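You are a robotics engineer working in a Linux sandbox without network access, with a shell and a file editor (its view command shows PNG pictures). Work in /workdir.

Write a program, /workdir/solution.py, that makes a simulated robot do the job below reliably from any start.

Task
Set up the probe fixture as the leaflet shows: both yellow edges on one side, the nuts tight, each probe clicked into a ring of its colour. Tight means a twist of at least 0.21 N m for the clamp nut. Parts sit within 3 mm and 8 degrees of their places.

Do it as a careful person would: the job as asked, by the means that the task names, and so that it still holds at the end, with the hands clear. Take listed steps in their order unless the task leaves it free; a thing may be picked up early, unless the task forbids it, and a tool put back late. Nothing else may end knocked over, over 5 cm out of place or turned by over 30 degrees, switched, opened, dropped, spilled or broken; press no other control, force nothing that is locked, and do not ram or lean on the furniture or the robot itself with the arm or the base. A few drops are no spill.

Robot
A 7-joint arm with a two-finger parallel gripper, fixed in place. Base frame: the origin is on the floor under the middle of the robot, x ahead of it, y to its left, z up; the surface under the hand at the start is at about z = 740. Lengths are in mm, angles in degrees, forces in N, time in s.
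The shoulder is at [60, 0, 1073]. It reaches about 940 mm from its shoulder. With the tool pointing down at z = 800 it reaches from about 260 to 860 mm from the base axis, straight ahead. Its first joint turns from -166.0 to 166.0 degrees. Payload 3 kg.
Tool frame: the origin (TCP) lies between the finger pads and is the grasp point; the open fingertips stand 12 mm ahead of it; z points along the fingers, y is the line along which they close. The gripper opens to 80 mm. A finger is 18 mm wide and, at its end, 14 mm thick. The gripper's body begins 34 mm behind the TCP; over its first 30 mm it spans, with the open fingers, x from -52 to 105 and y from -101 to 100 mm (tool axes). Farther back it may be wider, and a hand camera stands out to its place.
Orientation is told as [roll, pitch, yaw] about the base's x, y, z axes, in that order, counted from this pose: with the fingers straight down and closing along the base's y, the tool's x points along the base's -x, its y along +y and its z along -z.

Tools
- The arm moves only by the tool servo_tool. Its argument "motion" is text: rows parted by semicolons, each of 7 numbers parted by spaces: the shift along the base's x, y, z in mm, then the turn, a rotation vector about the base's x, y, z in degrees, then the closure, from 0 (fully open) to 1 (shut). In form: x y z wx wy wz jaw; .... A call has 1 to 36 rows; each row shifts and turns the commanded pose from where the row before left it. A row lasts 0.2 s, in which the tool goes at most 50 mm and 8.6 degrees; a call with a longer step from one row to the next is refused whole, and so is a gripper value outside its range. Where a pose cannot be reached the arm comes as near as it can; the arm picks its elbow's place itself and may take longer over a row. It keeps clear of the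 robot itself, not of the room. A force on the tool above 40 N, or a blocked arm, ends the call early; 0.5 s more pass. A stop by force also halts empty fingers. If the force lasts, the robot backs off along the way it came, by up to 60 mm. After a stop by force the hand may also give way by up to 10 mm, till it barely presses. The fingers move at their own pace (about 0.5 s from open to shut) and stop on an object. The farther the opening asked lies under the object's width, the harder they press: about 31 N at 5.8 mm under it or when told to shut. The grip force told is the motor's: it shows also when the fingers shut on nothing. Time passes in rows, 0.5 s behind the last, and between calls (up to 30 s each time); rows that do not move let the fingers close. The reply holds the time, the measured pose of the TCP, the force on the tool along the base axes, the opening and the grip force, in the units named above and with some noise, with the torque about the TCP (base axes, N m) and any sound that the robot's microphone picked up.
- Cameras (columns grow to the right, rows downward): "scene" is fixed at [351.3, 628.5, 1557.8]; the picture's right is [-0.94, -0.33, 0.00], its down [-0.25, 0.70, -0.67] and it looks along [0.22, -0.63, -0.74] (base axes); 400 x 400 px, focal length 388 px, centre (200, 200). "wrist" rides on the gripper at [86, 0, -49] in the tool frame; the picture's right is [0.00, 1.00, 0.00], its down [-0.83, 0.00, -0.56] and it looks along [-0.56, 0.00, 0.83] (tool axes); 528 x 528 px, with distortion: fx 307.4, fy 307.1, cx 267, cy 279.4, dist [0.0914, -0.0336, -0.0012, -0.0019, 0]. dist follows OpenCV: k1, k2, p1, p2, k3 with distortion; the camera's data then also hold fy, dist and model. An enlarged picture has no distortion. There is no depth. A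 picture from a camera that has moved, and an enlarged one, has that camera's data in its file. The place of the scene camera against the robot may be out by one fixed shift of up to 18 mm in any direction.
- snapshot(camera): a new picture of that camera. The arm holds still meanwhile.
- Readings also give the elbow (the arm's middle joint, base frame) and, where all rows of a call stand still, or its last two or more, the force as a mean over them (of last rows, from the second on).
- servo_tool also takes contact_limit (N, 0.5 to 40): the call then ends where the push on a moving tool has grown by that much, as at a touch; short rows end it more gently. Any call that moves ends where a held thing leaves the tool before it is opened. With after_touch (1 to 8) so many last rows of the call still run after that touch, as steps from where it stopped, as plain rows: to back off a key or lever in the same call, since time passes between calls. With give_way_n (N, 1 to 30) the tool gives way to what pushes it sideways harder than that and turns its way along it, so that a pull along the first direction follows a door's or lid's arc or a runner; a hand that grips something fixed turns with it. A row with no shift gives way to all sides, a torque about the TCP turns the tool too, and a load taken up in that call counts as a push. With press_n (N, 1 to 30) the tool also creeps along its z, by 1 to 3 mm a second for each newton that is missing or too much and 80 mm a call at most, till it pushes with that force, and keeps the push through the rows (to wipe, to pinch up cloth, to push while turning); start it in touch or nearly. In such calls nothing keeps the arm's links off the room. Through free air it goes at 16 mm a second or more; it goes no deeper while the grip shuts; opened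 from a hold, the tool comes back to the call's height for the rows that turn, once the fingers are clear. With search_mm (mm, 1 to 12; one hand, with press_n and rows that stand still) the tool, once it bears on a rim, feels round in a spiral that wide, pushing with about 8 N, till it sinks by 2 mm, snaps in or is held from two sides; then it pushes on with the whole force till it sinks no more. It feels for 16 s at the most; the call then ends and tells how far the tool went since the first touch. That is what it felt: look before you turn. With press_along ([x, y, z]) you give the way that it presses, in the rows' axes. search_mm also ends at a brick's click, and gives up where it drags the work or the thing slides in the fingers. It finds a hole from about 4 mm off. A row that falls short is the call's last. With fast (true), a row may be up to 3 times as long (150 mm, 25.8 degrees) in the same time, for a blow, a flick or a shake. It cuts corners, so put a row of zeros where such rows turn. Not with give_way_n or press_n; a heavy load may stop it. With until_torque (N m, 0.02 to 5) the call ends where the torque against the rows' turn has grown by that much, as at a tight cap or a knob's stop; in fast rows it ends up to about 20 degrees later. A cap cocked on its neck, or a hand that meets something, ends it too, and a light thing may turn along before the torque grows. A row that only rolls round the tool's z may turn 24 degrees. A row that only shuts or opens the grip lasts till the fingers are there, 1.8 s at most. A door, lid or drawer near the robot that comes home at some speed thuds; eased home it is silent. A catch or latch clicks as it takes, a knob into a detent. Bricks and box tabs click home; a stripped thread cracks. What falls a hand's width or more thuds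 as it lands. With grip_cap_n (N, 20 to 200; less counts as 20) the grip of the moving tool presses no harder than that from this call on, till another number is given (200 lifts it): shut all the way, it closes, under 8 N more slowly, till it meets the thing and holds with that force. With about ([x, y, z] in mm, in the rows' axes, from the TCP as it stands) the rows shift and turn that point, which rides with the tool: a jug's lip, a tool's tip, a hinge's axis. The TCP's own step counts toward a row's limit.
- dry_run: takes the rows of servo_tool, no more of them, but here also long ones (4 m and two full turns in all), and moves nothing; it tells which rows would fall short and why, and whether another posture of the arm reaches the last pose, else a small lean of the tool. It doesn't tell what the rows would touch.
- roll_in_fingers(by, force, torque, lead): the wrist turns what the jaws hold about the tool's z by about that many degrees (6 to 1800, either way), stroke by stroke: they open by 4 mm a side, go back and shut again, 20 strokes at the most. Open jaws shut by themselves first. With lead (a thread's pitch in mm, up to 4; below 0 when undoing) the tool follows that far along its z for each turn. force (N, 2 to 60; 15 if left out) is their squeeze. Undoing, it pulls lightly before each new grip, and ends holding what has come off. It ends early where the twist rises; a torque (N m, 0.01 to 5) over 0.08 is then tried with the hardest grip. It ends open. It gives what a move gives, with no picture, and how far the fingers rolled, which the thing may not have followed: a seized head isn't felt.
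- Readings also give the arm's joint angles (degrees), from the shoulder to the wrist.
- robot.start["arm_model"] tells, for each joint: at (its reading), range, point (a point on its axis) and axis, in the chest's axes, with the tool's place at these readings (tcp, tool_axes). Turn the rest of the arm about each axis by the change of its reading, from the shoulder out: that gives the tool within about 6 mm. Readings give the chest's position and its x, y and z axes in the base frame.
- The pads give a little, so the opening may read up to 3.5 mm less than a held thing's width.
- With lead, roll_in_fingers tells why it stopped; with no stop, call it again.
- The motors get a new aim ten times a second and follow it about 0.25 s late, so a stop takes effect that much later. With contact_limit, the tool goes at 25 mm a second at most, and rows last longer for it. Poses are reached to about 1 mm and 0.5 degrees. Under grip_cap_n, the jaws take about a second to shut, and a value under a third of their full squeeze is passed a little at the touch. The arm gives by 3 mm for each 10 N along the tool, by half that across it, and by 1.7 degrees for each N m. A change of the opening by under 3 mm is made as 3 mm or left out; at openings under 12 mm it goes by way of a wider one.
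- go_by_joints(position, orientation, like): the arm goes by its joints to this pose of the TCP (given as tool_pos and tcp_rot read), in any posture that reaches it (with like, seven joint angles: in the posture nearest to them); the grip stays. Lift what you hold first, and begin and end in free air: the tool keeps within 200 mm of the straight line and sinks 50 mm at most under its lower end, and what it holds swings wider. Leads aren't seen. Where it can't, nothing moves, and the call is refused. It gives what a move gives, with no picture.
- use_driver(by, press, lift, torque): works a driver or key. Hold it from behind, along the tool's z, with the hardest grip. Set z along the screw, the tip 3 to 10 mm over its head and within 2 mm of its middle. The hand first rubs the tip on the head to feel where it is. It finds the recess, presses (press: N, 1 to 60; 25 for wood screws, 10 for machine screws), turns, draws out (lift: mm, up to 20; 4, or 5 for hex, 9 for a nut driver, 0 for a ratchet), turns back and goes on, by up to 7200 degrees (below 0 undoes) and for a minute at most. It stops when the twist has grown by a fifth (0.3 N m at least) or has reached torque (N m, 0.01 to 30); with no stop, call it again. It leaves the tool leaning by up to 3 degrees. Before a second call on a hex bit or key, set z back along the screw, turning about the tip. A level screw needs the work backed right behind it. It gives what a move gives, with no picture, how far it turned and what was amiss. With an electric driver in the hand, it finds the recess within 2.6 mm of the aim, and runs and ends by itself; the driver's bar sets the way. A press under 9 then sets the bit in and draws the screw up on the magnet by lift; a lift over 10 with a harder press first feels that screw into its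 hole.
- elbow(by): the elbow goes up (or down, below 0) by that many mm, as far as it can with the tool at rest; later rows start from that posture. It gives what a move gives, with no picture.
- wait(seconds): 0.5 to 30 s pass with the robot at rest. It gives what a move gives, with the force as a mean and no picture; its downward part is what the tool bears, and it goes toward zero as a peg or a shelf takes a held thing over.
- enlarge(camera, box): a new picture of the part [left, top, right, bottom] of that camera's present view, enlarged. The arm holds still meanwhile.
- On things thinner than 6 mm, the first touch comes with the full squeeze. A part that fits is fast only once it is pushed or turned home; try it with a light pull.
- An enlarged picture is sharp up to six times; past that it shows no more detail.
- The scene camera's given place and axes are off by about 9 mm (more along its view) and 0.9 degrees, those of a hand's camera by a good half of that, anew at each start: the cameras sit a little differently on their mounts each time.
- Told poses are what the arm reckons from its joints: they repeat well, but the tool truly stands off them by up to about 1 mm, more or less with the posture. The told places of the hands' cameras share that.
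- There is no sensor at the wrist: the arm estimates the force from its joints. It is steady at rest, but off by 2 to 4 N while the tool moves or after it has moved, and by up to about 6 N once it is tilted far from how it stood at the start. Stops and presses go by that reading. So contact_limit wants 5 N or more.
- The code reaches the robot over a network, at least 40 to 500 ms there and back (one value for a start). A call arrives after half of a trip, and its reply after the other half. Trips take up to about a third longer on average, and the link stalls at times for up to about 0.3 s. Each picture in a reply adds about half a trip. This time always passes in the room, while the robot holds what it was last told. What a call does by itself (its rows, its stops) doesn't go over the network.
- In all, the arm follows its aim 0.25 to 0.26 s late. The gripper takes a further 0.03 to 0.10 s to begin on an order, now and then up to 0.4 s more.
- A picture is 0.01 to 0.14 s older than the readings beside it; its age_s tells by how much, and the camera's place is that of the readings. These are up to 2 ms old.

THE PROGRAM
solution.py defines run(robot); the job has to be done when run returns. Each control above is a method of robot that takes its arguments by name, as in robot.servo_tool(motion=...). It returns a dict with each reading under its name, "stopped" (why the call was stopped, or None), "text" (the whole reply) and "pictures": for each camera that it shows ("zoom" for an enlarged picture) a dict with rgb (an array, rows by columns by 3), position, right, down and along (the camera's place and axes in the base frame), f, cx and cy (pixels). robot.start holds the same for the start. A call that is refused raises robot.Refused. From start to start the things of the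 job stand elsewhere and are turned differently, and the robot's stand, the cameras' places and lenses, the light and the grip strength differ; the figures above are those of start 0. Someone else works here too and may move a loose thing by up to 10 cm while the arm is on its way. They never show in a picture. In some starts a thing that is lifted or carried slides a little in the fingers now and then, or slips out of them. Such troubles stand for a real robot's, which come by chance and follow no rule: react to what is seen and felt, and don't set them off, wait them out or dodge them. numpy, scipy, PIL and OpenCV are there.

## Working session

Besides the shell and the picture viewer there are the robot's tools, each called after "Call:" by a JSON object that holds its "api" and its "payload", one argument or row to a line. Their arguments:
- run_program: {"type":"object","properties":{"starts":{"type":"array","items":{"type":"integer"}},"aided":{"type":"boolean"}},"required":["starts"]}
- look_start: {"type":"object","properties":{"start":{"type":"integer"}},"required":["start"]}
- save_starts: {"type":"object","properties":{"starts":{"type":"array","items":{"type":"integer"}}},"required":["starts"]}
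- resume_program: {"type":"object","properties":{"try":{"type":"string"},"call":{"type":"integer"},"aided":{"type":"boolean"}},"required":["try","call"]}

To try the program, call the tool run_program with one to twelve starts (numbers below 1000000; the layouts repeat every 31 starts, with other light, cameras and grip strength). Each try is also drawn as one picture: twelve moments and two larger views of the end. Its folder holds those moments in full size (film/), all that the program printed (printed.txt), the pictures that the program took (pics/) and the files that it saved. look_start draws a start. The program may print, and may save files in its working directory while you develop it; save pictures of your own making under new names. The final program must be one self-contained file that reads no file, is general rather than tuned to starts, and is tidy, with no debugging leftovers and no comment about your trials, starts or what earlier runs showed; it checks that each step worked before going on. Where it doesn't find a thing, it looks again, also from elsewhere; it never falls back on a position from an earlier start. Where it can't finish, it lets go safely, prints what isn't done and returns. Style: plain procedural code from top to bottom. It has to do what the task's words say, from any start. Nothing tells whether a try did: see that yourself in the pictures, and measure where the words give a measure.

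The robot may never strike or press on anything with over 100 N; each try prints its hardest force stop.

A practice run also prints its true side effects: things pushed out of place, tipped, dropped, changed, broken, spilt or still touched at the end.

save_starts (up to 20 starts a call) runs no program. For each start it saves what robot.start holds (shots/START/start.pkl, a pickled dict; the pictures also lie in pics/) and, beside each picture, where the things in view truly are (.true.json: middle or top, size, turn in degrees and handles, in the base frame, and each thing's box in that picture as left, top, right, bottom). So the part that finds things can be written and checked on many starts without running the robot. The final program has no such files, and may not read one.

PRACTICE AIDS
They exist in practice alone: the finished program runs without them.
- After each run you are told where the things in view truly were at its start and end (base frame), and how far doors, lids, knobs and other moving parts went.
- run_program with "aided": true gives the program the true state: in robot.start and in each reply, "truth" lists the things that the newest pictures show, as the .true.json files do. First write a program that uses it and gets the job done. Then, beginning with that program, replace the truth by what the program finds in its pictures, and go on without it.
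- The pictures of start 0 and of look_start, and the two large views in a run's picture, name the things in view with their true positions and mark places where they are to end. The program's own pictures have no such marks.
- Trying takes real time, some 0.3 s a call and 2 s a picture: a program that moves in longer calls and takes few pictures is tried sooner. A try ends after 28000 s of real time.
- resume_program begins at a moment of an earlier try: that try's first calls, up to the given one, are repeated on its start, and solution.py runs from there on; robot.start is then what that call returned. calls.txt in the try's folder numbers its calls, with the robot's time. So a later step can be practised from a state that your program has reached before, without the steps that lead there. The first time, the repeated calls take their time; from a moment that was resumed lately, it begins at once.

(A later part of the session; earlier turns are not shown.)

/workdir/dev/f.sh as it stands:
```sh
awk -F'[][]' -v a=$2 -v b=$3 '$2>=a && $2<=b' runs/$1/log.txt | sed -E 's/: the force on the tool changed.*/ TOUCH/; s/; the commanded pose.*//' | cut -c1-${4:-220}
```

View /workdir/runs/049_start343/film.png

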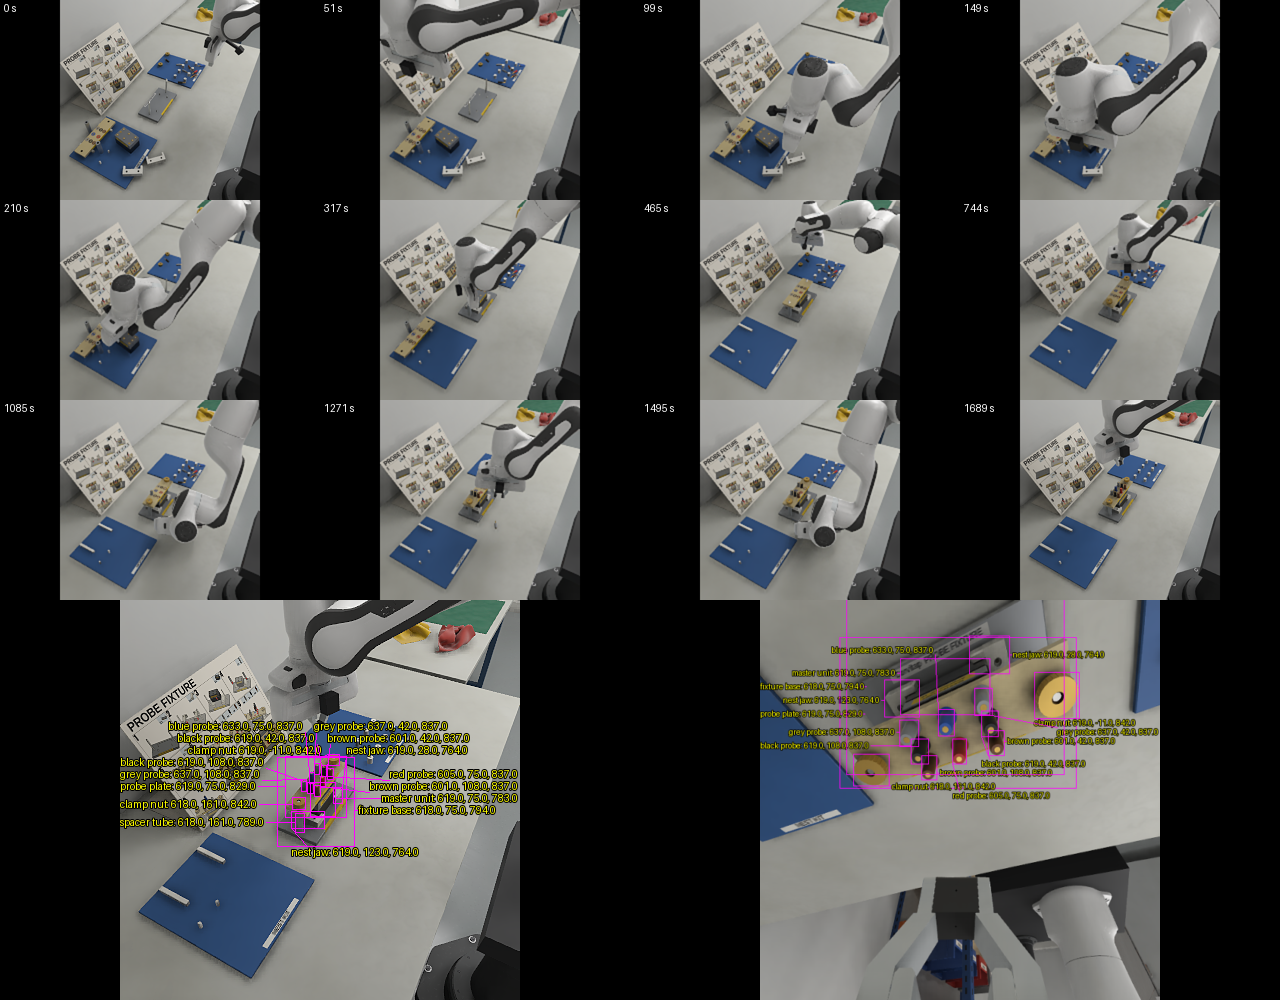

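```bash
cd /workdir && bash dev/f.sh 049_start357 745 804 170; echo; bash dev/f.sh 049_start367 170 235 170
```

```text
[746] examine probe red True 0.8 [  55.2 -120.     5.6] z[ 0.86 -0.51  0.  ] yaw59.2
[746] pick probe cost 4.51 w 12 spare 9 hand [  90.7 -141.2   16.4] z[-0.61  0.36 -0.71] yaw149.2 ->  [  0.1  -3.2 123.3] z[-0.   -0.71 -0.71] yaw89.7
[749]  fit confirm probe 0.93 d [-0.04 -0.11 -0.01] w [-0.   0.  -0.1]
[749]  fit confirm probe 0.93 d [-0.04 -0.11 -0.01] w [-0.   0.  -0.1]
[752]  settle [-0.89 -0.03 -0.07] [ 0.12 -0.21  0.06]
[753]    servo_tool {'contact_limit': 8} z 755.3 F [-3.0, 1.5, 1.7] w 22.4 stops so far: 1, the hardest at 40 N
[755]  picked w 10.5 F [-2.1, 2.5, 1.1] 43.2
[759]  fit measure_grip probe 0.95 d [ 0.18  0.07 -0.31] w [-0.2 -1.5  0.1]
[759]  guide plate [-0.17 -0.19  0.21] 1.0
[760]  settle [ 0.27  0.25 -0.99] [-0.01 -0.09  0.02]
[761]    servo_tool {'contact_limit': 8} z 874.1 F [1.7, 1.0, -0.5] w 10.5 stops so far: 1, the hardest at 40 N | stopped in row 6 TOUCH
[762]    servo_tool {'contact_limit': 8} z 874.1 F [1.6, 0.8, -0.6] w 10.5 stops so far: 1, the hardest at 40 N | stopped in row 4 TOUCH
[762]  sink False left 8.7 off [0.37 0.15]
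[766]  fit measure_grip probe 0.93 d [-0.06  0.02  0.01] w [-0.1 -0.9  0. ]
[766]  guide plate [-0.26 -0.17  0.36] 1.0
[767]  settle [ 0.01 -0.18  0.11] [0.04 0.02 0.19]
[768]    servo_tool {'contact_limit': 8} z 874.3 F [1.3, 0.0, 0.3] w 10.5 stops so far: 1, the hardest at 40 N | stopped in row 6 TOUCH
[769]    servo_tool {'contact_limit': 8} z 874.3 F [0.9, -0.2, 0.2] w 10.5 stops so far: 1, the hardest at 40 N | stopped in row 4 TOUCH
[769]  sink False left 9.2 off [ 0.11 -0.38]
[770]  settle [-0.09  0.32 -0.19] [-0.4   0.12  0.19]
[771]    servo_tool {'contact_limit': 8} z 874.4 F [0.2, -0.1, 0.5] w 10.5 stops so far: 1, the hardest at 40 N | stopped in row 5 TOUCH
[772]    servo_tool {'contact_limit': 8} z 874.4 F [0.9, 0.0, -0.2] w 10.5 stops so far: 1, the hardest at 40 N | stopped in row 4 TOUCH
[772]  sink False left 9.3 off [-0.39 -0.28]
[776]  settle [-0.14 -0.08  0.31] [ 0.04 -0.08  0.19]
[777]    servo_tool {'contact_limit': 8} z 874.4 F [1.9, 1.0, -0.6] w 10.5 stops so far: 1, the hardest at 40 N | stopped in row 7 TOUCH
[778]    servo_tool {'contact_limit': 8} z 874.3 F [1.8, 1.2, -0.2] w 10.5 stops so far: 1, the hardest at 40 N | stopped in row 4 TOUCH
[778]  sink False left 9.2 off [-0.04 -0.18]
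[782]  settle [0.46 0.22 0.21] [-0.1  -0.38  0.42]
[783]    servo_tool {'contact_limit': 8} z 874.4 F [0.7, 1.4, 0.0] w 10.5 stops so far: 1, the hardest at 40 N | stopped in row 7 TOUCH
[784]    servo_tool {'contact_limit': 8} z 874.0 F [0.6, 1.7, -1.0] w 10.5 stops so far: 1, the hardest at 40 N | stopped in row 4 TOUCH
[784]  sink False left 8.9 off [0.06 0.12]
[788]  settle [0.41 0.42 0.51] [ 0.04  0.12 -0.11]
[789]    servo_tool {'contact_limit': 8} z 868.3 F [0.3, 1.4, 2.1] w 10.5 stops so far: 1, the hardest at 40 N
[790]    servo_tool {'contact_limit': 8} z 863.3 F [-2.7, 3.0, 2.1] w 10.5 stops so far: 1, the hardest at 40 N
[790]  sink True left -1.8 off [-0.69 -0.38]
[790]  inserted, left -1.39
[791]    servo_tool {'contact_limit': 8} z 862.1 F [-2.4, 2.8, 2.3] w 10.5 stops so far: 1, the hardest at 40 N
[796]  settle [-0.19 -0.04 -0.3 ] [-0.46  0.06 -0.13]
[797]    servo_tool {'contact_limit': 8} z 881.8 F [-2.5, -0.2, 1.0] w 0.0 stops so far: 1, the hardest at 40 N
[798]    servo_tool {'contact_limit': 24.0} z 871.7 F [-6.6, 2.4, 21.4] w 0.0 heard: snap | stops so far: 1, the hardest at 40 N
[803]  fit follow_fixture plate 0.81 d [-0.41 -0.19  0.03] w [0. 0. 0.]
[803]  fit follow_fixture plate 0.82 d [-0.41 -0.19  0.04] w [0.  0.  1.2]
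[803]  fit follow_fixture plate 0.81 d [-0.4  -0.19  0.03] w [ 0.   0.  -1.2]
[803]  fit confirm probe 0.94 d [ 0.02 -0.17  0.3 ] w [ 0.3 -0.5  0. ]
[803]  fit confirm probe 0.93 d [-0.2  -0.14 -3.26] w [ 0.4 -0.6  0. ]
[803]  fit confirm probe 0.63 d [-0.39 -0.13 -4.19] w [0.7 1.4 0. ]
[803]  fit confirm probe 0.47 d [-0.03 -0.05 -0.99] w [-1.6  0.3 -0. ]
[803]  confirmed probe [  0. -14.  75.] z[0. 0. 1.] yaw-0.3 cpu 459 real 3356 t 1935.6
[803] == done red
[804] END
[804] memory 561

[176] examine tube None True 0.7 [ -30.9 -155.3    8.1] z[ 0.96 -0.27 -0.  ] yaw-94.0
[176] pick tube cost 2.98 w 18 spare 9 hand [  27.2 -171.3   16.4] z[-0.68  0.19 -0.71] yaw164.5 ->  [91.9 -6.  74.3] z[-0.49  0.51 -0.71] yaw-45.7
[179]  fit confirm tube 0.94 d [ 0.29 -0.79  0.  ] w [-0.  -0.  -0.1]
[179]  fit confirm tube 0.94 d [ 0.29 -0.79  0.  ] w [-0.  -0.  -0.1]
[181]  settle [0.19 0.17 0.15] [ 0.01  0.29 -0.14]
[182]    servo_tool {'contact_limit': 8} z 755.4 F [-0.3, 1.4, 2.3] w 31.0 
[184]  picked w 16.3 F [-0.6, 1.0, 0.1] 25.3
[187]  fit measure_grip tube 1.0 d [-0.01 -0.1   0.37] w [ 0.3 -0.5 -0.1]
[187]  guide base [-0.38 -0.19 -0.16] 0.44
[188]  settle [-0.1   0.06 -0.33] [ 0.4  -0.08 -0.03]
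[189]    servo_tool {'contact_limit': 8} z 908.1 F [1.2, 0.1, 3.4] w 16.3 stopped in row 6 TOUCH
[190]    servo_tool {'contact_limit': 8} z 908.0 F [1.2, -0.7, 9.2] w 16.3 
[190]  sink False left 92.7 off [ 0.2  -0.14]
[194]  fit measure_grip tube 0.99 d [-0.06 -0.05  0.05] w [ 0.1 -0.2 -0. ]
[194]  guide base [-0.6  -0.13 -0.2 ] 0.52
[196]  settle [0.38 0.1  0.26] [-0.21  0.05  0.06]
[197]    servo_tool {'contact_limit': 8} z 907.8 F [1.2, 0.6, 2.1] w 16.2 stopped in row 7 TOUCH
[198]    servo_tool {'contact_limit': 8} z 908.2 F [0.9, -0.7, 2.7] w 16.2 stopped in row 3 TOUCH
[198]  sink False left 94.0 off [0.08 0.6 ]
[202]  settle [-0.42 -0.3  -0.44] [ 0.29 -0.17 -0.45]
[203]    servo_tool {'contact_limit': 8} z 907.8 F [2.3, -0.3, 1.3] w 16.2 stopped in row 6 TOUCH
[204]    servo_tool {'contact_limit': 8} z 908.0 F [1.6, -0.2, 1.7] w 16.2 stopped in row 3 TOUCH
[204]  sink False left 93.8 off [-0.12  0.2 ]
[208]  settle [-0.67  0.1  -0.34] [-0.11 -0.1   0.12]
[209]    servo_tool {'contact_limit': 8} z 908.0 F [1.4, -0.6, 3.3] w 16.2 stopped in row 6 TOUCH
[210]    servo_tool {'contact_limit': 8} z 907.9 F [1.6, 0.1, 2.9] w 16.3 stopped in row 3 TOUCH
[210]  sink False left 93.7 off [-0.17 -0.6 ]
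[211]  settle [-0.27  0.2  -0.34] [-0.11 -0.1   0.12]
[212]    servo_tool {'contact_limit': 8} z 908.0 F [1.9, 0.1, 1.9] w 16.2 stopped in row 6 TOUCH
[213]    servo_tool {'contact_limit': 8} z 907.9 F [1.9, 0.1, 2.9] w 16.2 stopped in row 3 TOUCH
[213]  sink False left 93.7 off [ 0.23 -0.5 ]
[217]  settle [-0.02 -0.2   0.16] [ 0.19  0.12 -0.37]
[218]    servo_tool {'contact_limit': 8} z 907.9 F [1.8, 0.4, 1.5] w 16.2 stopped in row 6 TOUCH
[219]    servo_tool {'contact_limit': 8} z 907.9 F [1.2, -0.3, 2.4] w 16.2 stopped in row 3 TOUCH
[219]  sink False left 93.7 off [-0.52  0.7 ]
[223]  settle [-0.37  0.2   0.66] [-0.31 -0.24 -0.22]
[224]    servo_tool {'contact_limit': 8} z 904.3 F [1.2, -0.5, 2.1] w 16.2 
[225]    servo_tool {'contact_limit': 8} z 813.7 F [-2.4, -4.5, 6.4] w 16.2 
[225]  sink True left -0.5 off [ 0.43 -1.  ]
[225]  inserted, left -0.7
[231]  fit follow_fixture base 0.7 d [-0.55 -1.33  0.  ] w [ 0.   0.  -0.7]
[231]  fit follow_fixture base 0.71 d [-0.54 -1.32  0.  ] w [0.  0.  0.5]
[231]  fit follow_fixture base 0.71 d [-0.59 -1.33  0.03] w [ 0.   0.  -1.8]
[231]  fit confirm tube 0.78 d [ 0.13 -0.18  0.3 ] w [ 0.  -0.2  0. ]
[231]  fit confirm tube 0.78 d [-0.03 -0.28 -3.31] w [ 0.1 -0.3 -0. ]
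[231]  fit confirm tube 0.51 d [ 0.   -0.25 -2.02] w [-0.3  0.2  0. ]
[231]  fit confirm tube 0.48 d [ 0.09 -0.15 -0.01] w [-0.2 -0.  -0. ]
[231]  confirmed tube [86.  0. 14.] z[0. 0. 1.] yaw134.9 cpu 179 real 1051 t 501.8
[231] == done tube
```

```bash
cd /workdir && for s in 357 354; do n=$(grep -m1 "stops so far" runs/049_start$s/log.txt | sed -E 's/^\[([0-9]+)\].*/\1/'); echo == $s $n; bash dev/f.sh 049_start$s $((n-12)) $((n+6)) 220; done; bash dev/f.sh 049_start342 170 275 200
```

```text
== 357 425
[420] examine probe grey True 0.86 [  26.1 -109.6    5.6] z[ 0.49 -0.87  0.01] yaw96.0
[420] pick probe cost 3.68 w 12 spare 9 hand [  44.9 -143.    16.5] z[-0.34  0.61 -0.71] yaw119.3 ->  [-30.2  28.2 113.3] z[-0.19 -0.68 -0.71] yaw74.7
[423]  fit confirm probe 0.87 d [ 0.04 -0.16  0.02] w [-0.   0.   0.2]
[423]  fit confirm probe 0.87 d [ 0.04 -0.16  0.02] w [-0.   0.   0.2]
[424]  settle [ 0.26 -0.3  -0.07] [-0.12  0.09 -0.19]
[425]    servo_tool {'contact_limit': 8} z 755.2 F [-2.1, 1.9, 1.1] w 24.5 stops so far: 1, the hardest at 40 N | stopped in row 14: the force on the tool passed its limit at 40 N (the readings are from after the stop)
[427]  picked w 10.5 F [-1.6, 2.6, 1.5] 42.6
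[431]  fit measure_grip probe 0.91 d [ 0.96 -0.01 -0.75] w [-0.  -0.1  0. ]
[431]  guide plate [ 0.1  -0.18  0.18] 0.98
== 354 622
[610]  fit follow_fixture plate 0.97 d [-0.1  -0.31  0.2 ] w [ 0.   0.  -0.1]
[610]  fit follow_fixture plate 0.97 d [-0.1  -0.31  0.2 ] w [0.  0.  1.2]
[610]  fit follow_fixture plate 0.97 d [-0.1  -0.31  0.2 ] w [ 0.   0.  -1.3]
[610]  fit confirm probe 0.85 d [-0.01  0.05  0.37] w [-0.  -0.4 -0. ]
[610]  fit confirm probe 0.85 d [-0.16 -0.08 -3.23] w [ 0.1 -0.5 -0. ]
[610]  fit confirm probe 0.49 d [-0.06  0.   -1.  ] w [0.1 0.3 0. ]
[610]  fit confirm probe 0.47 d [-0.06  0.19  0.79] w [-0.7 -0.2 -0. ]
[610]  confirmed probe [33. -0. 75.] z[0. 0. 1.] yaw0.2 cpu 219 real 1835 t 1362.3
[610] == done black
[612]    joints [-26.69372219084259, 5, 0, 115, 0, 60, -92.0] [-45.2, -9.5, 18.0, 133.9, 3.4, 55.3, -65.8] None
[617]  board [-0.9  0.1  0. ] 0.63
[617] examine probe brown True 0.9 [367.9 -72.8  14.6] z[-1.   -0.09 -0.  ] yaw-100.6
[617] pick probe cost 5.43 w 12 spare 1.6 hand [325.7 -76.5  22.7] z[ 0.13  0.01 -0.99] yaw5.1 ->  [ -51.6 -141.8   14. ] z[ 0.11  0.07 -0.99] yaw30.2
[620]  fit confirm probe 0.95 d [ 0.15 -0.12 -0.01] w [ 0.   0.  -0.2]
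[620]  fit confirm probe 0.95 d [ 0.15 -0.12 -0.01] w [ 0.   0.  -0.2]
[620]  settle [0.31 0.01 1.22] [-0.2  -0.08  0.2 ]
[621]    servo_tool {'contact_limit': 8} z 761.7 F [-0.1, -0.4, 0.1] w 15.7 
[622]    servo_tool {} z 761.7 F [0.1, -0.1, 0.4] w 10.8 mean force: [-2.07, 0.37, 5.66] | stops so far: 1, the hardest at 40 N | stopped in row 1: the force on the tool passed its limit at 40 N (the readings are from af
[623]  picked w 10.8 F [0.5, -0.5, -1.2] 31.1
[626]  fit measure_grip probe 0.89 d [-0.46  0.01  0.13] w [ 0.  -0.2 -0. ]
[626]  fit measure_grip probe 0.74 d [-0.84  0.04 -2.28] w [-0. -0.  0.]
[626]  fit measure_grip probe 0.89 d [-0.46  0.01  0.13] w [ 0.  -0.2 -0. ]
[626]  fit measure_grip probe 0.86 d [-0.47 -0.04  0.96] w [ 0.  -6.2 -0.1]
[626]  fit measure_grip probe 0.9 d [-0.1   0.05 -0.66] w [-0.   5.9  0. ]
[626]  fit measure_grip probe 0.56 d [ 0.13 -0.09  3.  ] w [-0.1 -3.2 -0.1]
[626]  fit measure_grip probe 0.5 d [ 0.35  0.07 -1.26] w [-0.1  1.3  0. ]
[626]  fit measure_grip probe 0.38 d [-1.23  0.05 -1.64] w [-0.2  0.8  0.1]
[626]  fit measure_grip probe 0.87 d [-1.05  0.06 -5.61] w [-0.  -1.3  0. ]
[626]  fit measure_grip probe 0.71 d [-1.53  0.02 -2.79] w [-0.  -0.1 -0. ]
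[626]  fit measure_grip probe 0.73 d [-1.87  0.09 -5.31] w [-0.1  2.5  0.1]
[626]  fit measure_grip probe 0.64 d [-1.08 -0.02 -0.43] w [-0.1 -1.2 -0.1]
[626]  fit measure_grip probe 0.53 d [-2.94  0.07 -4.  ] w [-0.1  3.3  0.1]
[626]  fit measure_grip probe 0.44 d [ 0.36 -0.06  1.06] w [-0.1 -1.9 -0.1]
[626]  fit measure_grip probe 0.41 d [-2.3   0.03 -2.82] w [-0.2  0.4  0.1]
[626]  fit measure_grip probe 0.45 d [-3.57  0.03 -4.14] w [0.  6.2 0.1]
[626]  fit measure_grip probe 0.49 d [-2.03  0.04 -3.24] w [0.  4.4 0.1]
[626]  fit measure_grip probe 0.59 d [-2.13  0.   -3.62] w [-0.   3.1 -0. ]
[626]  fit measure_grip probe 0.43 d [-0.89 -0.04 -0.73] w [-0.1  0.5 -0.1]
[627]    servo_tool {'contact_limit': 8} z 753.5 F [1.2, -0.5, 0.7] w 10.8 stops so far: 1, the hardest at 40 N
[170]  fit confirm tube 0.96 d [-0.31  0.08  0.02] w [-0. -0.  0.]
[170]  fit confirm tube 0.96 d [-0.31  0.08  0.02] w [-0. -0.  0.]
[172]  settle [ 0.06 -0.33  0.24] [-0.14  0.1   0.05]
[173]    servo_tool {'contact_limit': 8} z 813.0 F [0.6, 0.9, 0.1] w 29.9 
[175]  picked w 16.9 F [0.7, -0.1, 1.8] 31.0
[178]  fit measure_grip tube 0.96 d [-0.43  0.02 -0.11] w [-0.1 -0.1 -0. ]
[178]  guide base [ 0.28  0.01 -0.07] 0.92
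[182]  settle [-0.25  0.05  0.33] [ 0.11  0.37 -0.18]
[183]    servo_tool {'contact_limit': 8} z 908.9 F [-1.4, 0.6, 1.0] w 16.9 
[184]    servo_tool {'contact_limit': 8} z 819.4 F [-0.8, 1.4, 0.8] w 16.2 stopped in row 27 TOUCH
[184]  sink True left 0.2 off [-0.35  0.25]
[184]  inserted, left 0.17
[190]  fit follow_fixture base 0.77 d [-0.16  0.39  0.02] w [ 0.   0.  -0.1]
[190]  fit follow_fixture base 0.77 d [-0.16  0.39  0.02] w [0.  0.  1.1]
[190]  fit follow_fixture base 0.77 d [-0.15  0.38  0.02] w [ 0.   0.  -1.3]
[190]  fit confirm tube 0.79 d [-0.51  0.13  0.61] w [ 0.1  0.1 -0. ]
[190]  fit confirm tube 0.79 d [-0.51 -0.05 -2.93] w [0.3 0.1 0. ]
[190]  fit confirm tube 0.56 d [-0.49  0.07 -0.17] w [-0.2  0.2  0. ]
[190]  fit confirm tube 0.55 d [-0.49  0.06 -0.43] w [-0.1  0.2 -0. ]
[190]  confirmed tube [-86.   0.  14.] z[0. 0. 1.] yaw-149.9 cpu 159 real 922 t 437.3
[190] == done tube
[196] examine tube None False 0.61 [33.8 53.8 23.1] z[ 1.   -0.01 -0.02] yaw8.0
[199] survey [69. 54.  0.] 160 tube nut:78 nut:73 brown:78 blue:77 black:76 grey:72 grey:64 plate:60 grey:66 brown:75 red:58 black:58 tube:81 tube:81
[205] examine tube None True 0.6 [-16.3  43.8  22.5] z[ 1.   -0.01 -0.03] yaw173.6
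[205] TROUBLE in fetch the hand cannot get at the tube hand [ 16.5  33.1 200.9] z[ 0.02  0.14 -0.99] yaw81.5 [-24.0, 15.4, 15.5, 122.2, -6.5, 34.7, -175.9]
[209]  fit follow_fixture base 0.76 d [ 0.19  0.26 -0.17] w [0. 0. 0.]
[209]  fit follow_fixture base 0.49 d [ 3.01 -0.35  0.05] w [0.  0.  2.7]
[209]  fit follow_fixture base 0.29 d [ 3.36 -1.82 -0.02] w [ 0.   0.  -0.9]
[215] examine tube None False 0.81 [-35.4  41.6  21.5] z[1.   0.   0.01] yaw-177.9
[218] survey [-0. 42.  0.] 160 tube nut:78 nut:73 brown:78 blue:77 black:76 grey:72 grey:64 plate:60 grey:66 brown:75 red:58 black:58 tube:70
[224] examine tube None False 0.7 [-104.3   46.    21.8] z[ 1.    0.   -0.01] yaw11.6
[227] survey [-69.  46.   0.] 160 tube nut:78 nut:73 brown:78 blue:77 black:76 grey:72 grey:64 plate:60 grey:66 brown:75 red:58 black:58 tube:81
[233] examine tube None False 0.81 [-53.2  53.1  21.4] z[ 1.   -0.01 -0.02] yaw-74.5
[236] survey [-18.  53.   0.] 160 tube nut:78 nut:73 brown:78 blue:77 black:76 grey:72 grey:64 plate:60 grey:66 brown:75 red:58 black:58 tube:79
[242] examine tube None True 0.59 [-28.4  40.2  15.3] z[ 0.95 -0.03  0.32] yaw-133.2
[242] TROUBLE in fetch the hand cannot get at the tube hand [ 20.9  44.6 204.6] z[-0.13 -0.06 -0.99] yaw-158.2 [12.3, 23.6, -25.0, 107.5, 19.5, 57.4, 45.6]
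[246]  fit follow_fixture base 0.82 d [ 0.1  -0.21  0.02] w [0. 0. 0.]
[246]  fit follow_fixture base 0.24 d [ 6.29  2.14 -0.03] w [0.  0.  0.6]
[246]  fit follow_fixture base 0.33 d [-5.57  0.63 -0.  ] w [ 0.   0.  -1.2]
[249] survey [-315.   40.    0.] 160 tube nut:78 nut:73 brown:78 blue:77 black:76 grey:72 grey:64 plate:60 grey:66 brown:75 red:58 black:58 tube:59
[252] survey [-315.   40.    0.] 225 tube nut:78 nut:73 brown:78 blue:77 black:76 grey:72 grey:64 plate:60 grey:66 brown:75 red:58 black:58 tube:59 tube:40
[258] examine tube None False 0.4 [-99.8  62.   24.1] z[-0.01 -1.   -0.01] yaw-90.9
[261] survey [-200.  170.    0.] 225 tube nut:78 nut:73 brown:78 blue:77 black:76 grey:72 grey:64 grey:66 brown:75 red:58 black:58 tube:59 plate:58
[264] survey [-430. -140.    0.] 225 tube nut:78 nut:73 brown:78 blue:77 black:76 grey:72 grey:64 grey:66 brown:75 red:58 black:58 tube:59 plate:58 tube:51
[270] examine tube None True 0.61 [-507.3 -134.4    8.4] z[ 0.61  0.79 -0.  ] yaw143.0
[270] pick tube cost 2.9 w 18 spare 9 hand [-496.5 -120.3   16.5] z[ 0.43  0.56 -0.71] yaw52.5 ->  [93.   4.1 66.3] z[-0.61 -0.35 -0.71] yaw30.0
[273]  fit confirm tube 0.86 d [ 0.33 -0.1   0.02] w [0.  0.  0.1]
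[273]  fit confirm tube 0.86 d [ 0.33 -0.1   0.02] w [0.  0.  0.1]
[274]  settle [-0.12  0.28 -0.6 ] [ 0.18  0.03 -0.2 ]
[275]    servo_tool {'contact_limit': 8} z 756.5 F [-1.0, 0.9, 1.0] w 30.2 
```

```bash
cd /workdir && cat src/55_room.py src/65_plan.py
```

```text
# ---------------------------------------------------------------- keeping clear of things

def add_thing(kind, pose, colour=None, loose=True, merit=1.0):
    S.things.append(SimpleNamespace(kind=kind, pose=pose, colour=colour, loose=loose, merit=merit))
    return S.things[-1]


def forget(thing):
    S.things = [other for other in S.things if other is not thing]


def middle_of(thing):
    return carry(thing.pose, MIDDLES[thing.kind])


def models_but(*things):
    return [(MODELS[t.kind], t.pose) for t in S.things if all(t is not thing for thing in things)]


def bodies(solids):
    return [solid for solid in solids if solid.half.min() > 0.3]


@lru_cache(None)
def skin(kind):
    """Points on the edges of a thing's blocks and all over the sides of its rods."""
    points = []
    for solid in bodies(MODELS[kind]):
        if solid.round:
            radius, _, half = solid.half
            ring = spread(np.pi, min(3.0 / radius, 1.0))
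            points.append([solid.middle + (radius * np.cos(a), radius * np.sin(a), z)
                           for a in ring for z in np.linspace(-half, half, int(half / 2) + 2)])
        else:
            points += [solid_edges(solid, None, max(3.0, solid.half.max() / 20))[0], corners([solid])]
    return np.vstack(points)


def corners(solids):
    return np.vstack([solid.middle + solid.half * list(product(SIDES, repeat=3)) for solid in solids])


def floor_under(points):
    """The height of the table, or of a board, the base or the mounted plate where one lies under a point."""
    height = np.full(len(points), S.table)
    for thing in S.things:
        if thing.kind in ("base", "nest board", "probe board", "plate") and not thing.loose:
            slab = MODELS[thing.kind][0]
            over = (np.abs(carry(inverse(thing.pose), points)[:, :2]) < slab.half[:2] + 1.5).all(1)
            over &= points[:, 2] > thing.pose[2, 3] - 20
            height[over] = np.maximum(height[over], thing.pose[2, 3] + slab.middle[2] + slab.half[2])
    return height


def surroundings(*left_out):
    """What the hand must keep clear of: points on all things, and the broad faces apart."""
    things = [t for t in S.things if t.merit > 0.55 and all(t is not thing for thing in left_out)]
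    slabs = [(solid, inverse(t.pose)) for t in things if t.kind in ("leaflet", "unit", "plate")
             for solid in bodies(MODELS[t.kind])]
    return np.vstack([np.zeros((1, 3))] + [carry(t.pose, skin(t.kind)) for t in things]), slabs


def gap(solids, pose, scene, enough):
    """The least distance between some solids and the surroundings, counted up to enough."""
    points, slabs = scene
    ends = corners(solids)
    local = carry(inverse(pose), points)
    local = local[((local > ends.min(0) - enough) & (local < ends.max(0) + enough)).all(1)]
    gaps = [distance_to(solid, local).min() for solid in solids if len(local)]
    gaps += [distance_to(slab, carry(back @ pose, ends)).min() for slab, back in slabs]
    return min(gaps + [enough])


def headroom(points):
    return np.min(points[:, 2] - floor_under(points))


def sunken(kind, pose):
    """Whether a thing would stand partly inside the table or something fixed, as no real one can."""
    points = carry(pose, skin(kind)[(kind != "probe") | (skin(kind)[:, 2] >= PIN_LENGTH)])
    depths = [distance_to(solid, carry(inverse(thing.pose), points))
              for thing in S.things if not thing.loose for solid in bodies(MODELS[thing.kind])]
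    return np.mean(np.min(depths + [points[:, 2] - S.table], axis=0) < -2.5) > 0.06


def wrist_gap(pose, twist, scene):
    """How far the arm's wrist, with the bulge at its side, stays from things when it stands near a twist."""
    balls = np.vstack([carry(pose @ flat_frame(0, 0, -HAND_LENGTH, twist + off),
                             [(WRIST_OFFSET, 0, 0), (WRIST_OFFSET, WRIST_BULGE, 0)]) for off in (-25, 0, 25)])
    points, slabs = scene
    gaps = [distance_to(slab, carry(back, balls)).min() for slab, back in slabs]
    return min(*gaps, cdist(points, balls).min(), balls[:, 2].min() - S.table) - WRIST_RADIUS


def lowest(pose):
    """The height of the lowest point of the hand and of what it holds."""
    points = corners(HAND_BODY + finger_solids(FULL_OPENING))
    if S.held:
        points = np.vstack([points, carry(S.grip, skin(S.held.kind))])
    return carry(pose, points)[:, 2].min()


def room(pose, scene, enough):
    """How far the wrist, the hand and what it holds are from the surroundings."""
    free = min(gap(HAND_BODY + finger_solids(S.reading["gripper_width"]), pose, scene, enough),
               wrist_gap(pose, posture(pose)[1], scene))
    return min(free, gap(bodies(MODELS[S.held.kind]), pose @ S.grip, scene, enough)) if S.held else free


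def raised(pose, height):
    return shifted(pose, Z * max(height - pose[2, 3], 0))


def is_at(goal, shift=3.0, swing=2.5):
    return (np.linalg.norm(hand()[:3, 3] - goal[:3, 3]) < shift
            and np.linalg.norm(turn_between(hand(), goal)) < swing)


def crossing(goal):
    """The poses that lead straight up, across at the lowest safe height, and straight down to a pose."""
    scene, start = surroundings(S.held), hand()
    for height in S.table + np.arange(80, 420, 20):
        above, beyond = raised(start, height), raised(goal, height)
        across = [pose for pose in way([above, beyond]) if np.abs(pose - start)[:2].max() > 0.01]
        if all(lowest(pose) > S.table + 85 and room(pose, scene, 20) >= 20 for pose in across):
            return above, beyond, goal
    raise Trouble("there is no free way for the hand")


def travel(goal):
    poses = crossing(goal)
    contorted = abs(S.reading["joint angles"][2]) > 85 and not S.held
    if contorted or "short" in S.robot.dry_run(motion=rows(thinned(np.array(way(poses)), 37)))["text"]:
        swing_round(goal)
        poses = crossing(goal)
    if not move(*poses)["stopped"] and not is_at(goal):
        move(goal, step=15)
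    if not is_at(goal):
        raise Trouble("the arm did not get to its pose")


def swing_round(goal):
    """Changes the arm's posture, high above the table, for a plain one that reaches a pose."""
    def aloft(pose):
        inward = unit((S.shoulder - pose[:3, 3]) * [1, 1, 0]) * (distance_out(pose[:3, 3]) - 480)
        return frame(raised(shifted(pose, inward), S.table + 300)[:3, 3], attitude(yaw_and_lean(pose, 0)[0]))

    move(raised(hand(), S.table + 220), aloft(hand()))
    told = nudged(aloft(goal), -S.reading_offset)
    keep(S.robot.go_by_joints(
        position=told[:3, 3].tolist(), like=[outward(goal[:3, 3]), 5, 0, 115, 0, 60, -float(posture(goal)[1])],
        orientation=Rotation.from_matrix(told[:3, :3] @ DOWN).as_euler("xyz", degrees=True).tolist()))


def standoff(pose, opening):
    """The shift by which the hand best leaves a pose: straight up, or back along the fingers."""
    scene, solids = surroundings(), HAND_BODY + finger_solids(opening)
    return max(Z * 40, pose[:3, 2] * -45, key=lambda by: min(
        gap(solids, shifted(pose, share * by + Z * up), scene, 1.5)
        for share, up in ((0.2, 0), (0.4, 0), (0.7, 0), (1, 0), (1, 20), (1, 40))))


# ---------------------------------------------------------------- choosing grasps

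Grip = namedtuple("Grip", "axis width patch aims cost")
Plan = namedtuple("Plan", "cost hand source width spare goal")
PAD_MIDDLE, PLAY, TIGHT, CLEARANCE = 3.25, 2.0, -0.8, 1.6


def grip(axis, width, spans, aims, cost=0.0):
    """A way to hold a thing: the line of closing, the width, where the pads may bear, where to aim them."""
    patch = np.array(list(product(*(np.linspace(a, b, int((b - a) / 1.5) + 1) for a, b in spans))))
    return Grip(axis, width, patch, list(product(*aims)), cost)


GRIPS = {
    "jaw": [grip(Y, 73.6, [(-9, 23), (0, 0), (1, 19)], [(3, 10, 16), [0], (11, 15)], 0.3),
            grip(X, 20, [(0, 0), (-28, 28), (1, 19)], [[0], (0, -8, 8, -15, 15), (11, 15)]),
            grip(Z, 20, [(-9, 9), (-36, 36), (10, 10)], [[0], (0, -15, 15, -28, 28), [10]])],
    "unit": [grip(Y, 55.5, [(-42, 42), (0, 0), (35, 57)], [(0, -12, 12), [0], (45, 49)]),
             grip(Y, 55.5, [(-42, 42), (0, 0), (1, 34)], [(0, -30, 30), [0], (10, 22)], 1.0),
             grip(Z, 58, [(-42, 42), (-26, 26), (29, 29)], [(0, -30, 30), (-16, 16), [29]], 1.0)],
    "tube": [grip(Y, 18, [(0, 0), (0, 0), (0, 70)], [[0], [0], (6, 12, 20, 35, 50, 58, 64)]),
             grip(Z, 70, [(-6, 6), (-6, 6), (35, 35)], [[0], [0], [35]], 2.0)],
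    "plate": [grip(Y, 56, [(-99, 99), (0, 0), (1, 9)], [range(-90, 91, 15), [0], [7]])]
    + [grip(turn(X * s * roll) @ Y, 57, [(-99, 99), (0, 0), (z, z)], [range(-90, 91, 15), [0], [5]], roll / 6)
       for s in SIDES for roll, z in ((10, 5), (16, 2))],
    "nut": [grip(Y, 28, [(0, 0), (0, 0), (6, 17)], [[0], [0], (12, 14)]),
            grip(Z, 17, [(-6, 6), (-6, 6), (8.5, 8.5)], [(0, -4, 4), [0], [8.5]], 2.0)],
    "probe": [grip(Y, 12, [(0, 0), (0, 0), (19, 44)], [[0], [0], (14, 17, 21, 26, 32, 36, 39, 42, 46, 49)]),
              grip(Y, 4, [(0, 0), (0, 0), (2, 19)], [[0], [0], (-3, 0, 3, 7)], 1.5),
              grip(Z, 45, [(-2, 2), (-2, 2), (22.5, 22.5)], [[0], (0, -4, 4, -7, 7), [22.5]], 2.0)],
}
# The directions that are up as a thing lies on the table, by how many more times it has to be put down.
TURNINGS = {"jaw": [[Z], [X, -X, Y]], "unit": [[Z], [X], [Y, -Z]], "tube": [[Z], [X]], "plate": [[Z]],
            "nut": [[Z], [X], [-Z]], "probe": [[X]]}
STEEPEST = {"jaw": 62, "unit": 62, "tube": 49, "plate": 49, "nut": 49, "probe": 49}
TOLERABLE_LEVER = {"jaw": 40, "unit": 12, "tube": 90, "plate": 30, "nut": 40, "probe": 40}


def alike(kind, pose, rolls=(0,)):
    """A pose, or for a round thing its turns about its own axis that the fingers can meet."""
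    if kind not in ROUND:
        return [pose]
    yaws = range(0, 360, 15) if abs(pose[2, 2]) > 0.9 else [half + roll for half in (0, 180) for roll in rolls]
    return [axis_frame(pose[:3, 3], pose[:3, 2]) @ flat_frame(0, 0, 0, yaw) for yaw in yaws]


def lean_cost(kind, along):
    """What it costs that the fingers point this way rather than straight down."""
    lean = np.degrees(np.arccos(np.clip(-along[..., 2], -1, 1)))
    return np.where(lean < STEEPEST[kind], 0.7 * (lean / 45) ** 2 + lean / 150, np.inf)


def grasps(kind, pose):
    """All grasps of a thing that keep the fingertips off its support, each with a cost, cheapest first."""
    found, sources = [], alike(kind, pose, (0, 12, -12, 24, -24)[:3 if kind == "probe" else 5])
    for source, way_to_hold, tilt in product(sources, GRIPS[kind], np.arange(0, 360, 7.5)):
        for y in [way_to_hold.axis] + [-way_to_hold.axis] * (kind not in ROUND or way_to_hold.axis is Z):
            z = turn(y * tilt) @ axis_frame(np.zeros(3), y)[:3, 0]
            axes = source[:3, :3] @ np.column_stack([np.cross(y, z), y, z])
            if abs(axes[2, 1]) > 0.45 or axes[2, 2] > -np.cos(np.radians(STEEPEST[kind])):
                continue
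            tips = corners(finger_solids(way_to_hold.width, PLAY)[::3]) @ axes.T
            patch = carry(source, way_to_hold.patch)
            upward = (Z - axes[:, 1] * axes[2, 1]) / (1 - axes[2, 1] ** 2)
            for aim in way_to_hold.aims:
                place = carry(source, aim) - PAD_MIDDLE * axes[:, 2]
                place += upward * max(CLEARANCE - headroom(place + tips), 0)
                on_pad = (patch - place) @ axes
                touched = patch[(np.abs(on_pad[:, 0]) <= 9) & (np.abs(on_pad[:, 2] - PAD_MIDDLE) <= 8.75)]
                extent = np.linalg.norm(np.ptp(touched, axis=0)) if len(touched) else 0
                if extent > 2.9:
                    lever = np.linalg.norm(touched.mean(0) - carry(source, MIDDLES[kind]))
                    cost = way_to_hold.cost + 6 / extent + lever / TOLERABLE_LEVER[kind]
                    cost += lean_cost(kind, axes[:, 2]) + 7 * abs(source[2, 1]) * (kind in ROUND)
                    found.append((cost, frame(place, axes), source, way_to_hold.width))
    return sorted(found, key=lambda grasp: grasp[0])


def hand_cost(pose, width, scene, least=0.6):
    """How hard a pose is on the arm and how close it comes to things, and the room beside the fingers."""
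    strain, twist = posture(pose)
    if np.isinf(strain):
        return np.inf, 0
    solids = finger_solids(width, PLAY)
    fingers = gap(solids, pose, scene, 9)
    if fingers < least or headroom(carry(pose, corners(solids))) < 0.3:
        return np.inf, 0
    body = min(gap(HAND_BODY, pose, scene, 14), headroom(carry(pose, corners(HAND_BODY[:-1]))),
               wrist_gap(pose, twist, scene) + 5)
    if body < 1:
        return np.inf, 0
    failures = sum(np.linalg.norm(pose[:3, 3] - failed[:3, 3]) < 12 and abs(pose[:3, 1] @ failed[:3, 1]) > 0.9
                   and angle(pose[:3, 2], failed[:3, 2]) < 15 for failed in S.failed_poses)
    tightness = max(4 - fingers, 0) ** 2 / 8 + max(14 - body, 0) ** 2 / 100 + max(3 - body, 0)
    return strain + 2 * failures + tightness, fingers


def good_to_mount(kind, on_thing):
    """Whether a grasp will do for mounting: a nut is held on its axis, the plate squarely by its middle."""
    if kind == "nut":
        return on_thing[2, 2] < -0.9995 and np.hypot(*on_thing[:2, 3]) < 0.7
    return kind != "plate" or abs(on_thing[0, 3]) < 50 and abs(on_thing[2, 1]) < 0.1


def best_move(thing, pose, goals, to_mount=False):
    """The cheapest grasp by which a thing gets from a pose to one of some goals, each with its cost."""
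    scene, own = surroundings(thing), (skin(thing.kind), [])
    extras, ends = np.array([extra for extra, _ in goals]), np.reshape([end for _, end in goals], (-1, 4, 4))
    best = Plan(np.inf, *[None] * 5)
    for cost, at, source, width in grasps(thing.kind, pose):
        if cost >= best.cost:
            break
        on_thing = inverse(source) @ at
        totals = cost + extras + lean_cost(thing.kind, ends[:, :3, :3] @ on_thing[:3, 2])
        if totals.min(initial=np.inf) >= best.cost or to_mount and not good_to_mount(thing.kind, on_thing):
            continue
        here, spare = hand_cost(at, width, scene, TIGHT)
        if np.isinf(here) or gap(HAND_BODY + finger_solids(width + 2 * PLAY), on_thing, own, 2) < 1.5:
            continue
        totals += here
        for k in np.argsort(totals):
            if totals[k] >= best.cost:
                break
            total = totals[k] + hand_cost(ends[k] @ on_thing, width, scene)[0]
            if total < best.cost:
                best = Plan(total, at, source, width, spare, ends[k])
    return best


def free_spot(thing):
    """A bare place on the table, near the robot, where a thing can be put down and taken anew."""
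    points = surroundings(thing)[0]
    size = np.linalg.norm((skin(thing.kind) - MIDDLES[thing.kind])[:, :2], axis=1).max()
    spots = carry(S.base.pose, list(product(range(-160, 161, 40), (-135, -165, -195), [0])))
    free = [min(np.linalg.norm((points - spot)[:, :2], axis=1).min(), max(size + 30, 80))
            - abs(distance_out(spot) - 450) / 8 - np.linalg.norm(spot - S.base.pose[:3, 3]) / 20 for spot in spots]
    return spots[np.argmax(free)]


def on_table(kind, pose, spot):
    """A pose shifted so that the thing touches the table at a spot."""
    return shifted(pose, spot - carry(pose, MIDDLES[kind]) * [1, 1, 0] - Z * carry(pose, skin(kind))[:, 2].min())


def laid_down(kind, spot, up, yaw, tip=0):
    """The pose of a thing that lies on the table at a spot, maybe still tipped a little."""
    return on_table(kind, frame(axes=turn(Z * yaw) @ turn(Y * tip)) @ resting(kind, up, 0), spot)


def ways_down(kind, spot, up, yaw):
    """The poses, each with a cost, from which a thing that is let go comes to lie in a given way."""
    poses = [(0, pose) for pose in either_way(kind, laid_down(kind, spot, up, yaw))]
    if kind == "nut":
        poses += [(0.5, laid_down(kind, spot, up, spin, tip) @ flat_frame(0, 0, 0, roll)) for tip in (15, -15)
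                  for spin, roll in (product(range(0, 360, 15), [0]) if up[2] else [(yaw, 0), (yaw, 180)])]
    return [(cost + drop / 4, shifted(pose, Z * drop)) for cost, pose in poses for drop in (0, 2, 6, 12)]


def by_way_of_table(thing, goals):
    """The cheapest way to put a thing down so that it is a step nearer to being taken for its goals."""
    kind, spot, to_mount = thing.kind, free_spot(thing), True
    for ups in TURNINGS[kind]:
        stops = []
        for up in ups:
            for yaw in range(0, 1 if kind in ROUND and up[2] else 360, 30):
                onward = best_move(thing, laid_down(kind, spot, up, yaw), goals, to_mount).cost
                if np.isfinite(onward):
                    stops += [(onward + cost, pose) for cost, pose in ways_down(kind, spot, up, yaw)]
        goals, to_mount = stops, False
        plan = best_move(thing, thing.pose, goals)
        if np.isfinite(plan.cost):
            break
    return plan


def ways_aside(thing):
    """The poses, each with a cost, from which a thing can be left on a free place, however it then lies."""
    spot = free_spot(thing)
    return [(rank + cost, pose) for rank, ups in enumerate(TURNINGS[thing.kind]) for up in ups
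            for yaw in range(0, 360, 45) for cost, pose in ways_down(thing.kind, spot, up, yaw)]


def way_to_unload():
    """The best pose in which to leave the held thing on the table, if need be tilted as it is."""
    kind, scene, spot = S.held.kind, surroundings(S.held), free_spot(S.held)
    stops = ways_aside(S.held) + [(5, on_table(kind, pose, spot)) for pose in turned_about(hand() @ S.grip, 30)]
    costs = [cost + lean_cost(kind, at[:3, 2]) for cost, pose in stops for at in [pose @ inverse(S.grip)]]
    costs = [cost + hand_cost(pose @ inverse(S.grip), S.held_width, scene)[0] if np.isfinite(cost) else cost
             for cost, (_, pose) in zip(costs, stops)]
    return stops[np.argmin(costs)][1] if np.isfinite(min(costs)) else on_table(kind, hand() @ S.grip, spot)


def blockers(thing):
    """The loose neighbours of a thing, first those that alone keep the hand from it, and the nearest."""
    def away(other):
        return np.linalg.norm(middle_of(other) - middle_of(thing))

    def blocked_without(other):
        scene = surroundings(thing, other)
        return all(np.isinf(hand_cost(at, width, scene)[0]) for _, at, _, width in choices)

    choices = grasps(thing.kind, thing.pose)
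    near = [other for other in S.things if other.loose and other is not thing and away(other) < 110]
    return sorted(near, key=lambda other: (blocked_without(other), away(other)))


def ways_out(thing):
    """The shortest level shifts by which a thing can slide into the open, and nearer if it lies far out."""
    scene, solids, shifts = surroundings(thing), bodies(MODELS[thing.kind]), []
    own = carry(thing.pose, thinned(skin(thing.kind), 60))
    walls = scene[0][scene[0][:, 2] > own[:, 2].min() + 3, :2]
    for yaw in range(0, 360, 20):
        along = turn(Z * yaw) @ S.base.pose[:3, 0]
        for far in range(5, 150, 5):
            if gap(solids, shifted(thing.pose, far * along + 3 * Z), scene, 1) < -1.5:
                break
            near_enough = distance_out(middle_of(thing) + far * along) < max(800, distance_out(middle_of(thing)) - 30)
            if near_enough and cdist((own + far * along)[:, :2], walls).min() > 25:
                shifts.append((far + 10) * along)
                break
    return sorted(shifts, key=np.linalg.norm)[:8]


def way_to_shove(thing):
    """The best stroke of the shut fingers, from behind a thing or on top of it: its cost, first pose and shift."""
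    scene, own, middle = surroundings(thing), carry(thing.pose, skin(thing.kind)), middle_of(thing)
    tips = np.array(list(product((-9, 9), (-15, 15), [12])))
    leans = [turn(Z * yaw) @ S.base.pose[:3, 0] * lean for lean in (0, 15, 27, 36, 48)
             for yaw in range(0, 360 if lean else 1, 45)]
    best = (np.inf, None, None)
    for shift, yaw, lean in product(ways_out(thing), range(0, 360, 30), leans):
        axes, along = attitude(bearing(S.base.pose[:3, 0]) + yaw, lean), unit(shift)
        rim = tips @ axes.T
        centred = middle - rim[rim[:, 2] < rim[:, 2].min() + 1].mean(0)
        behind = centred + along * (np.min(own @ along) - 3 - np.max((centred + rim) @ along))
        behind[2] += CLEARANCE - headroom(behind + rim)
        on_top = centred - 2 * along + Z * (own[:, 2].max() - middle[2] - 1.5)
        for place, extra in ((behind, 0), (on_top, 2)):
            cost = extra + np.linalg.norm(shift) / 50 + np.linalg.norm(lean) / 40
            for share in (0, 1, 0.5):
                if cost < best[0]:
                    cost += hand_cost(frame(place + share * shift, axes), -PLAY, scene)[0] / 3
            if cost < best[0]:
                best = (cost, frame(place, axes), shift)
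    return best


def either_way(kind, pose):
    """All poses in which a thing looks and serves the same."""
    poses = alike(kind, pose)
    if kind in ("tube", "jaw"):
        over = frame(Z * 2 * MIDDLES[kind][2], turn(X * 180))
        poses += [each @ over for each in poses]
    if kind == "unit":
        poses.append(pose @ flat_frame(0, 0, 0, 180))
    return poses
```

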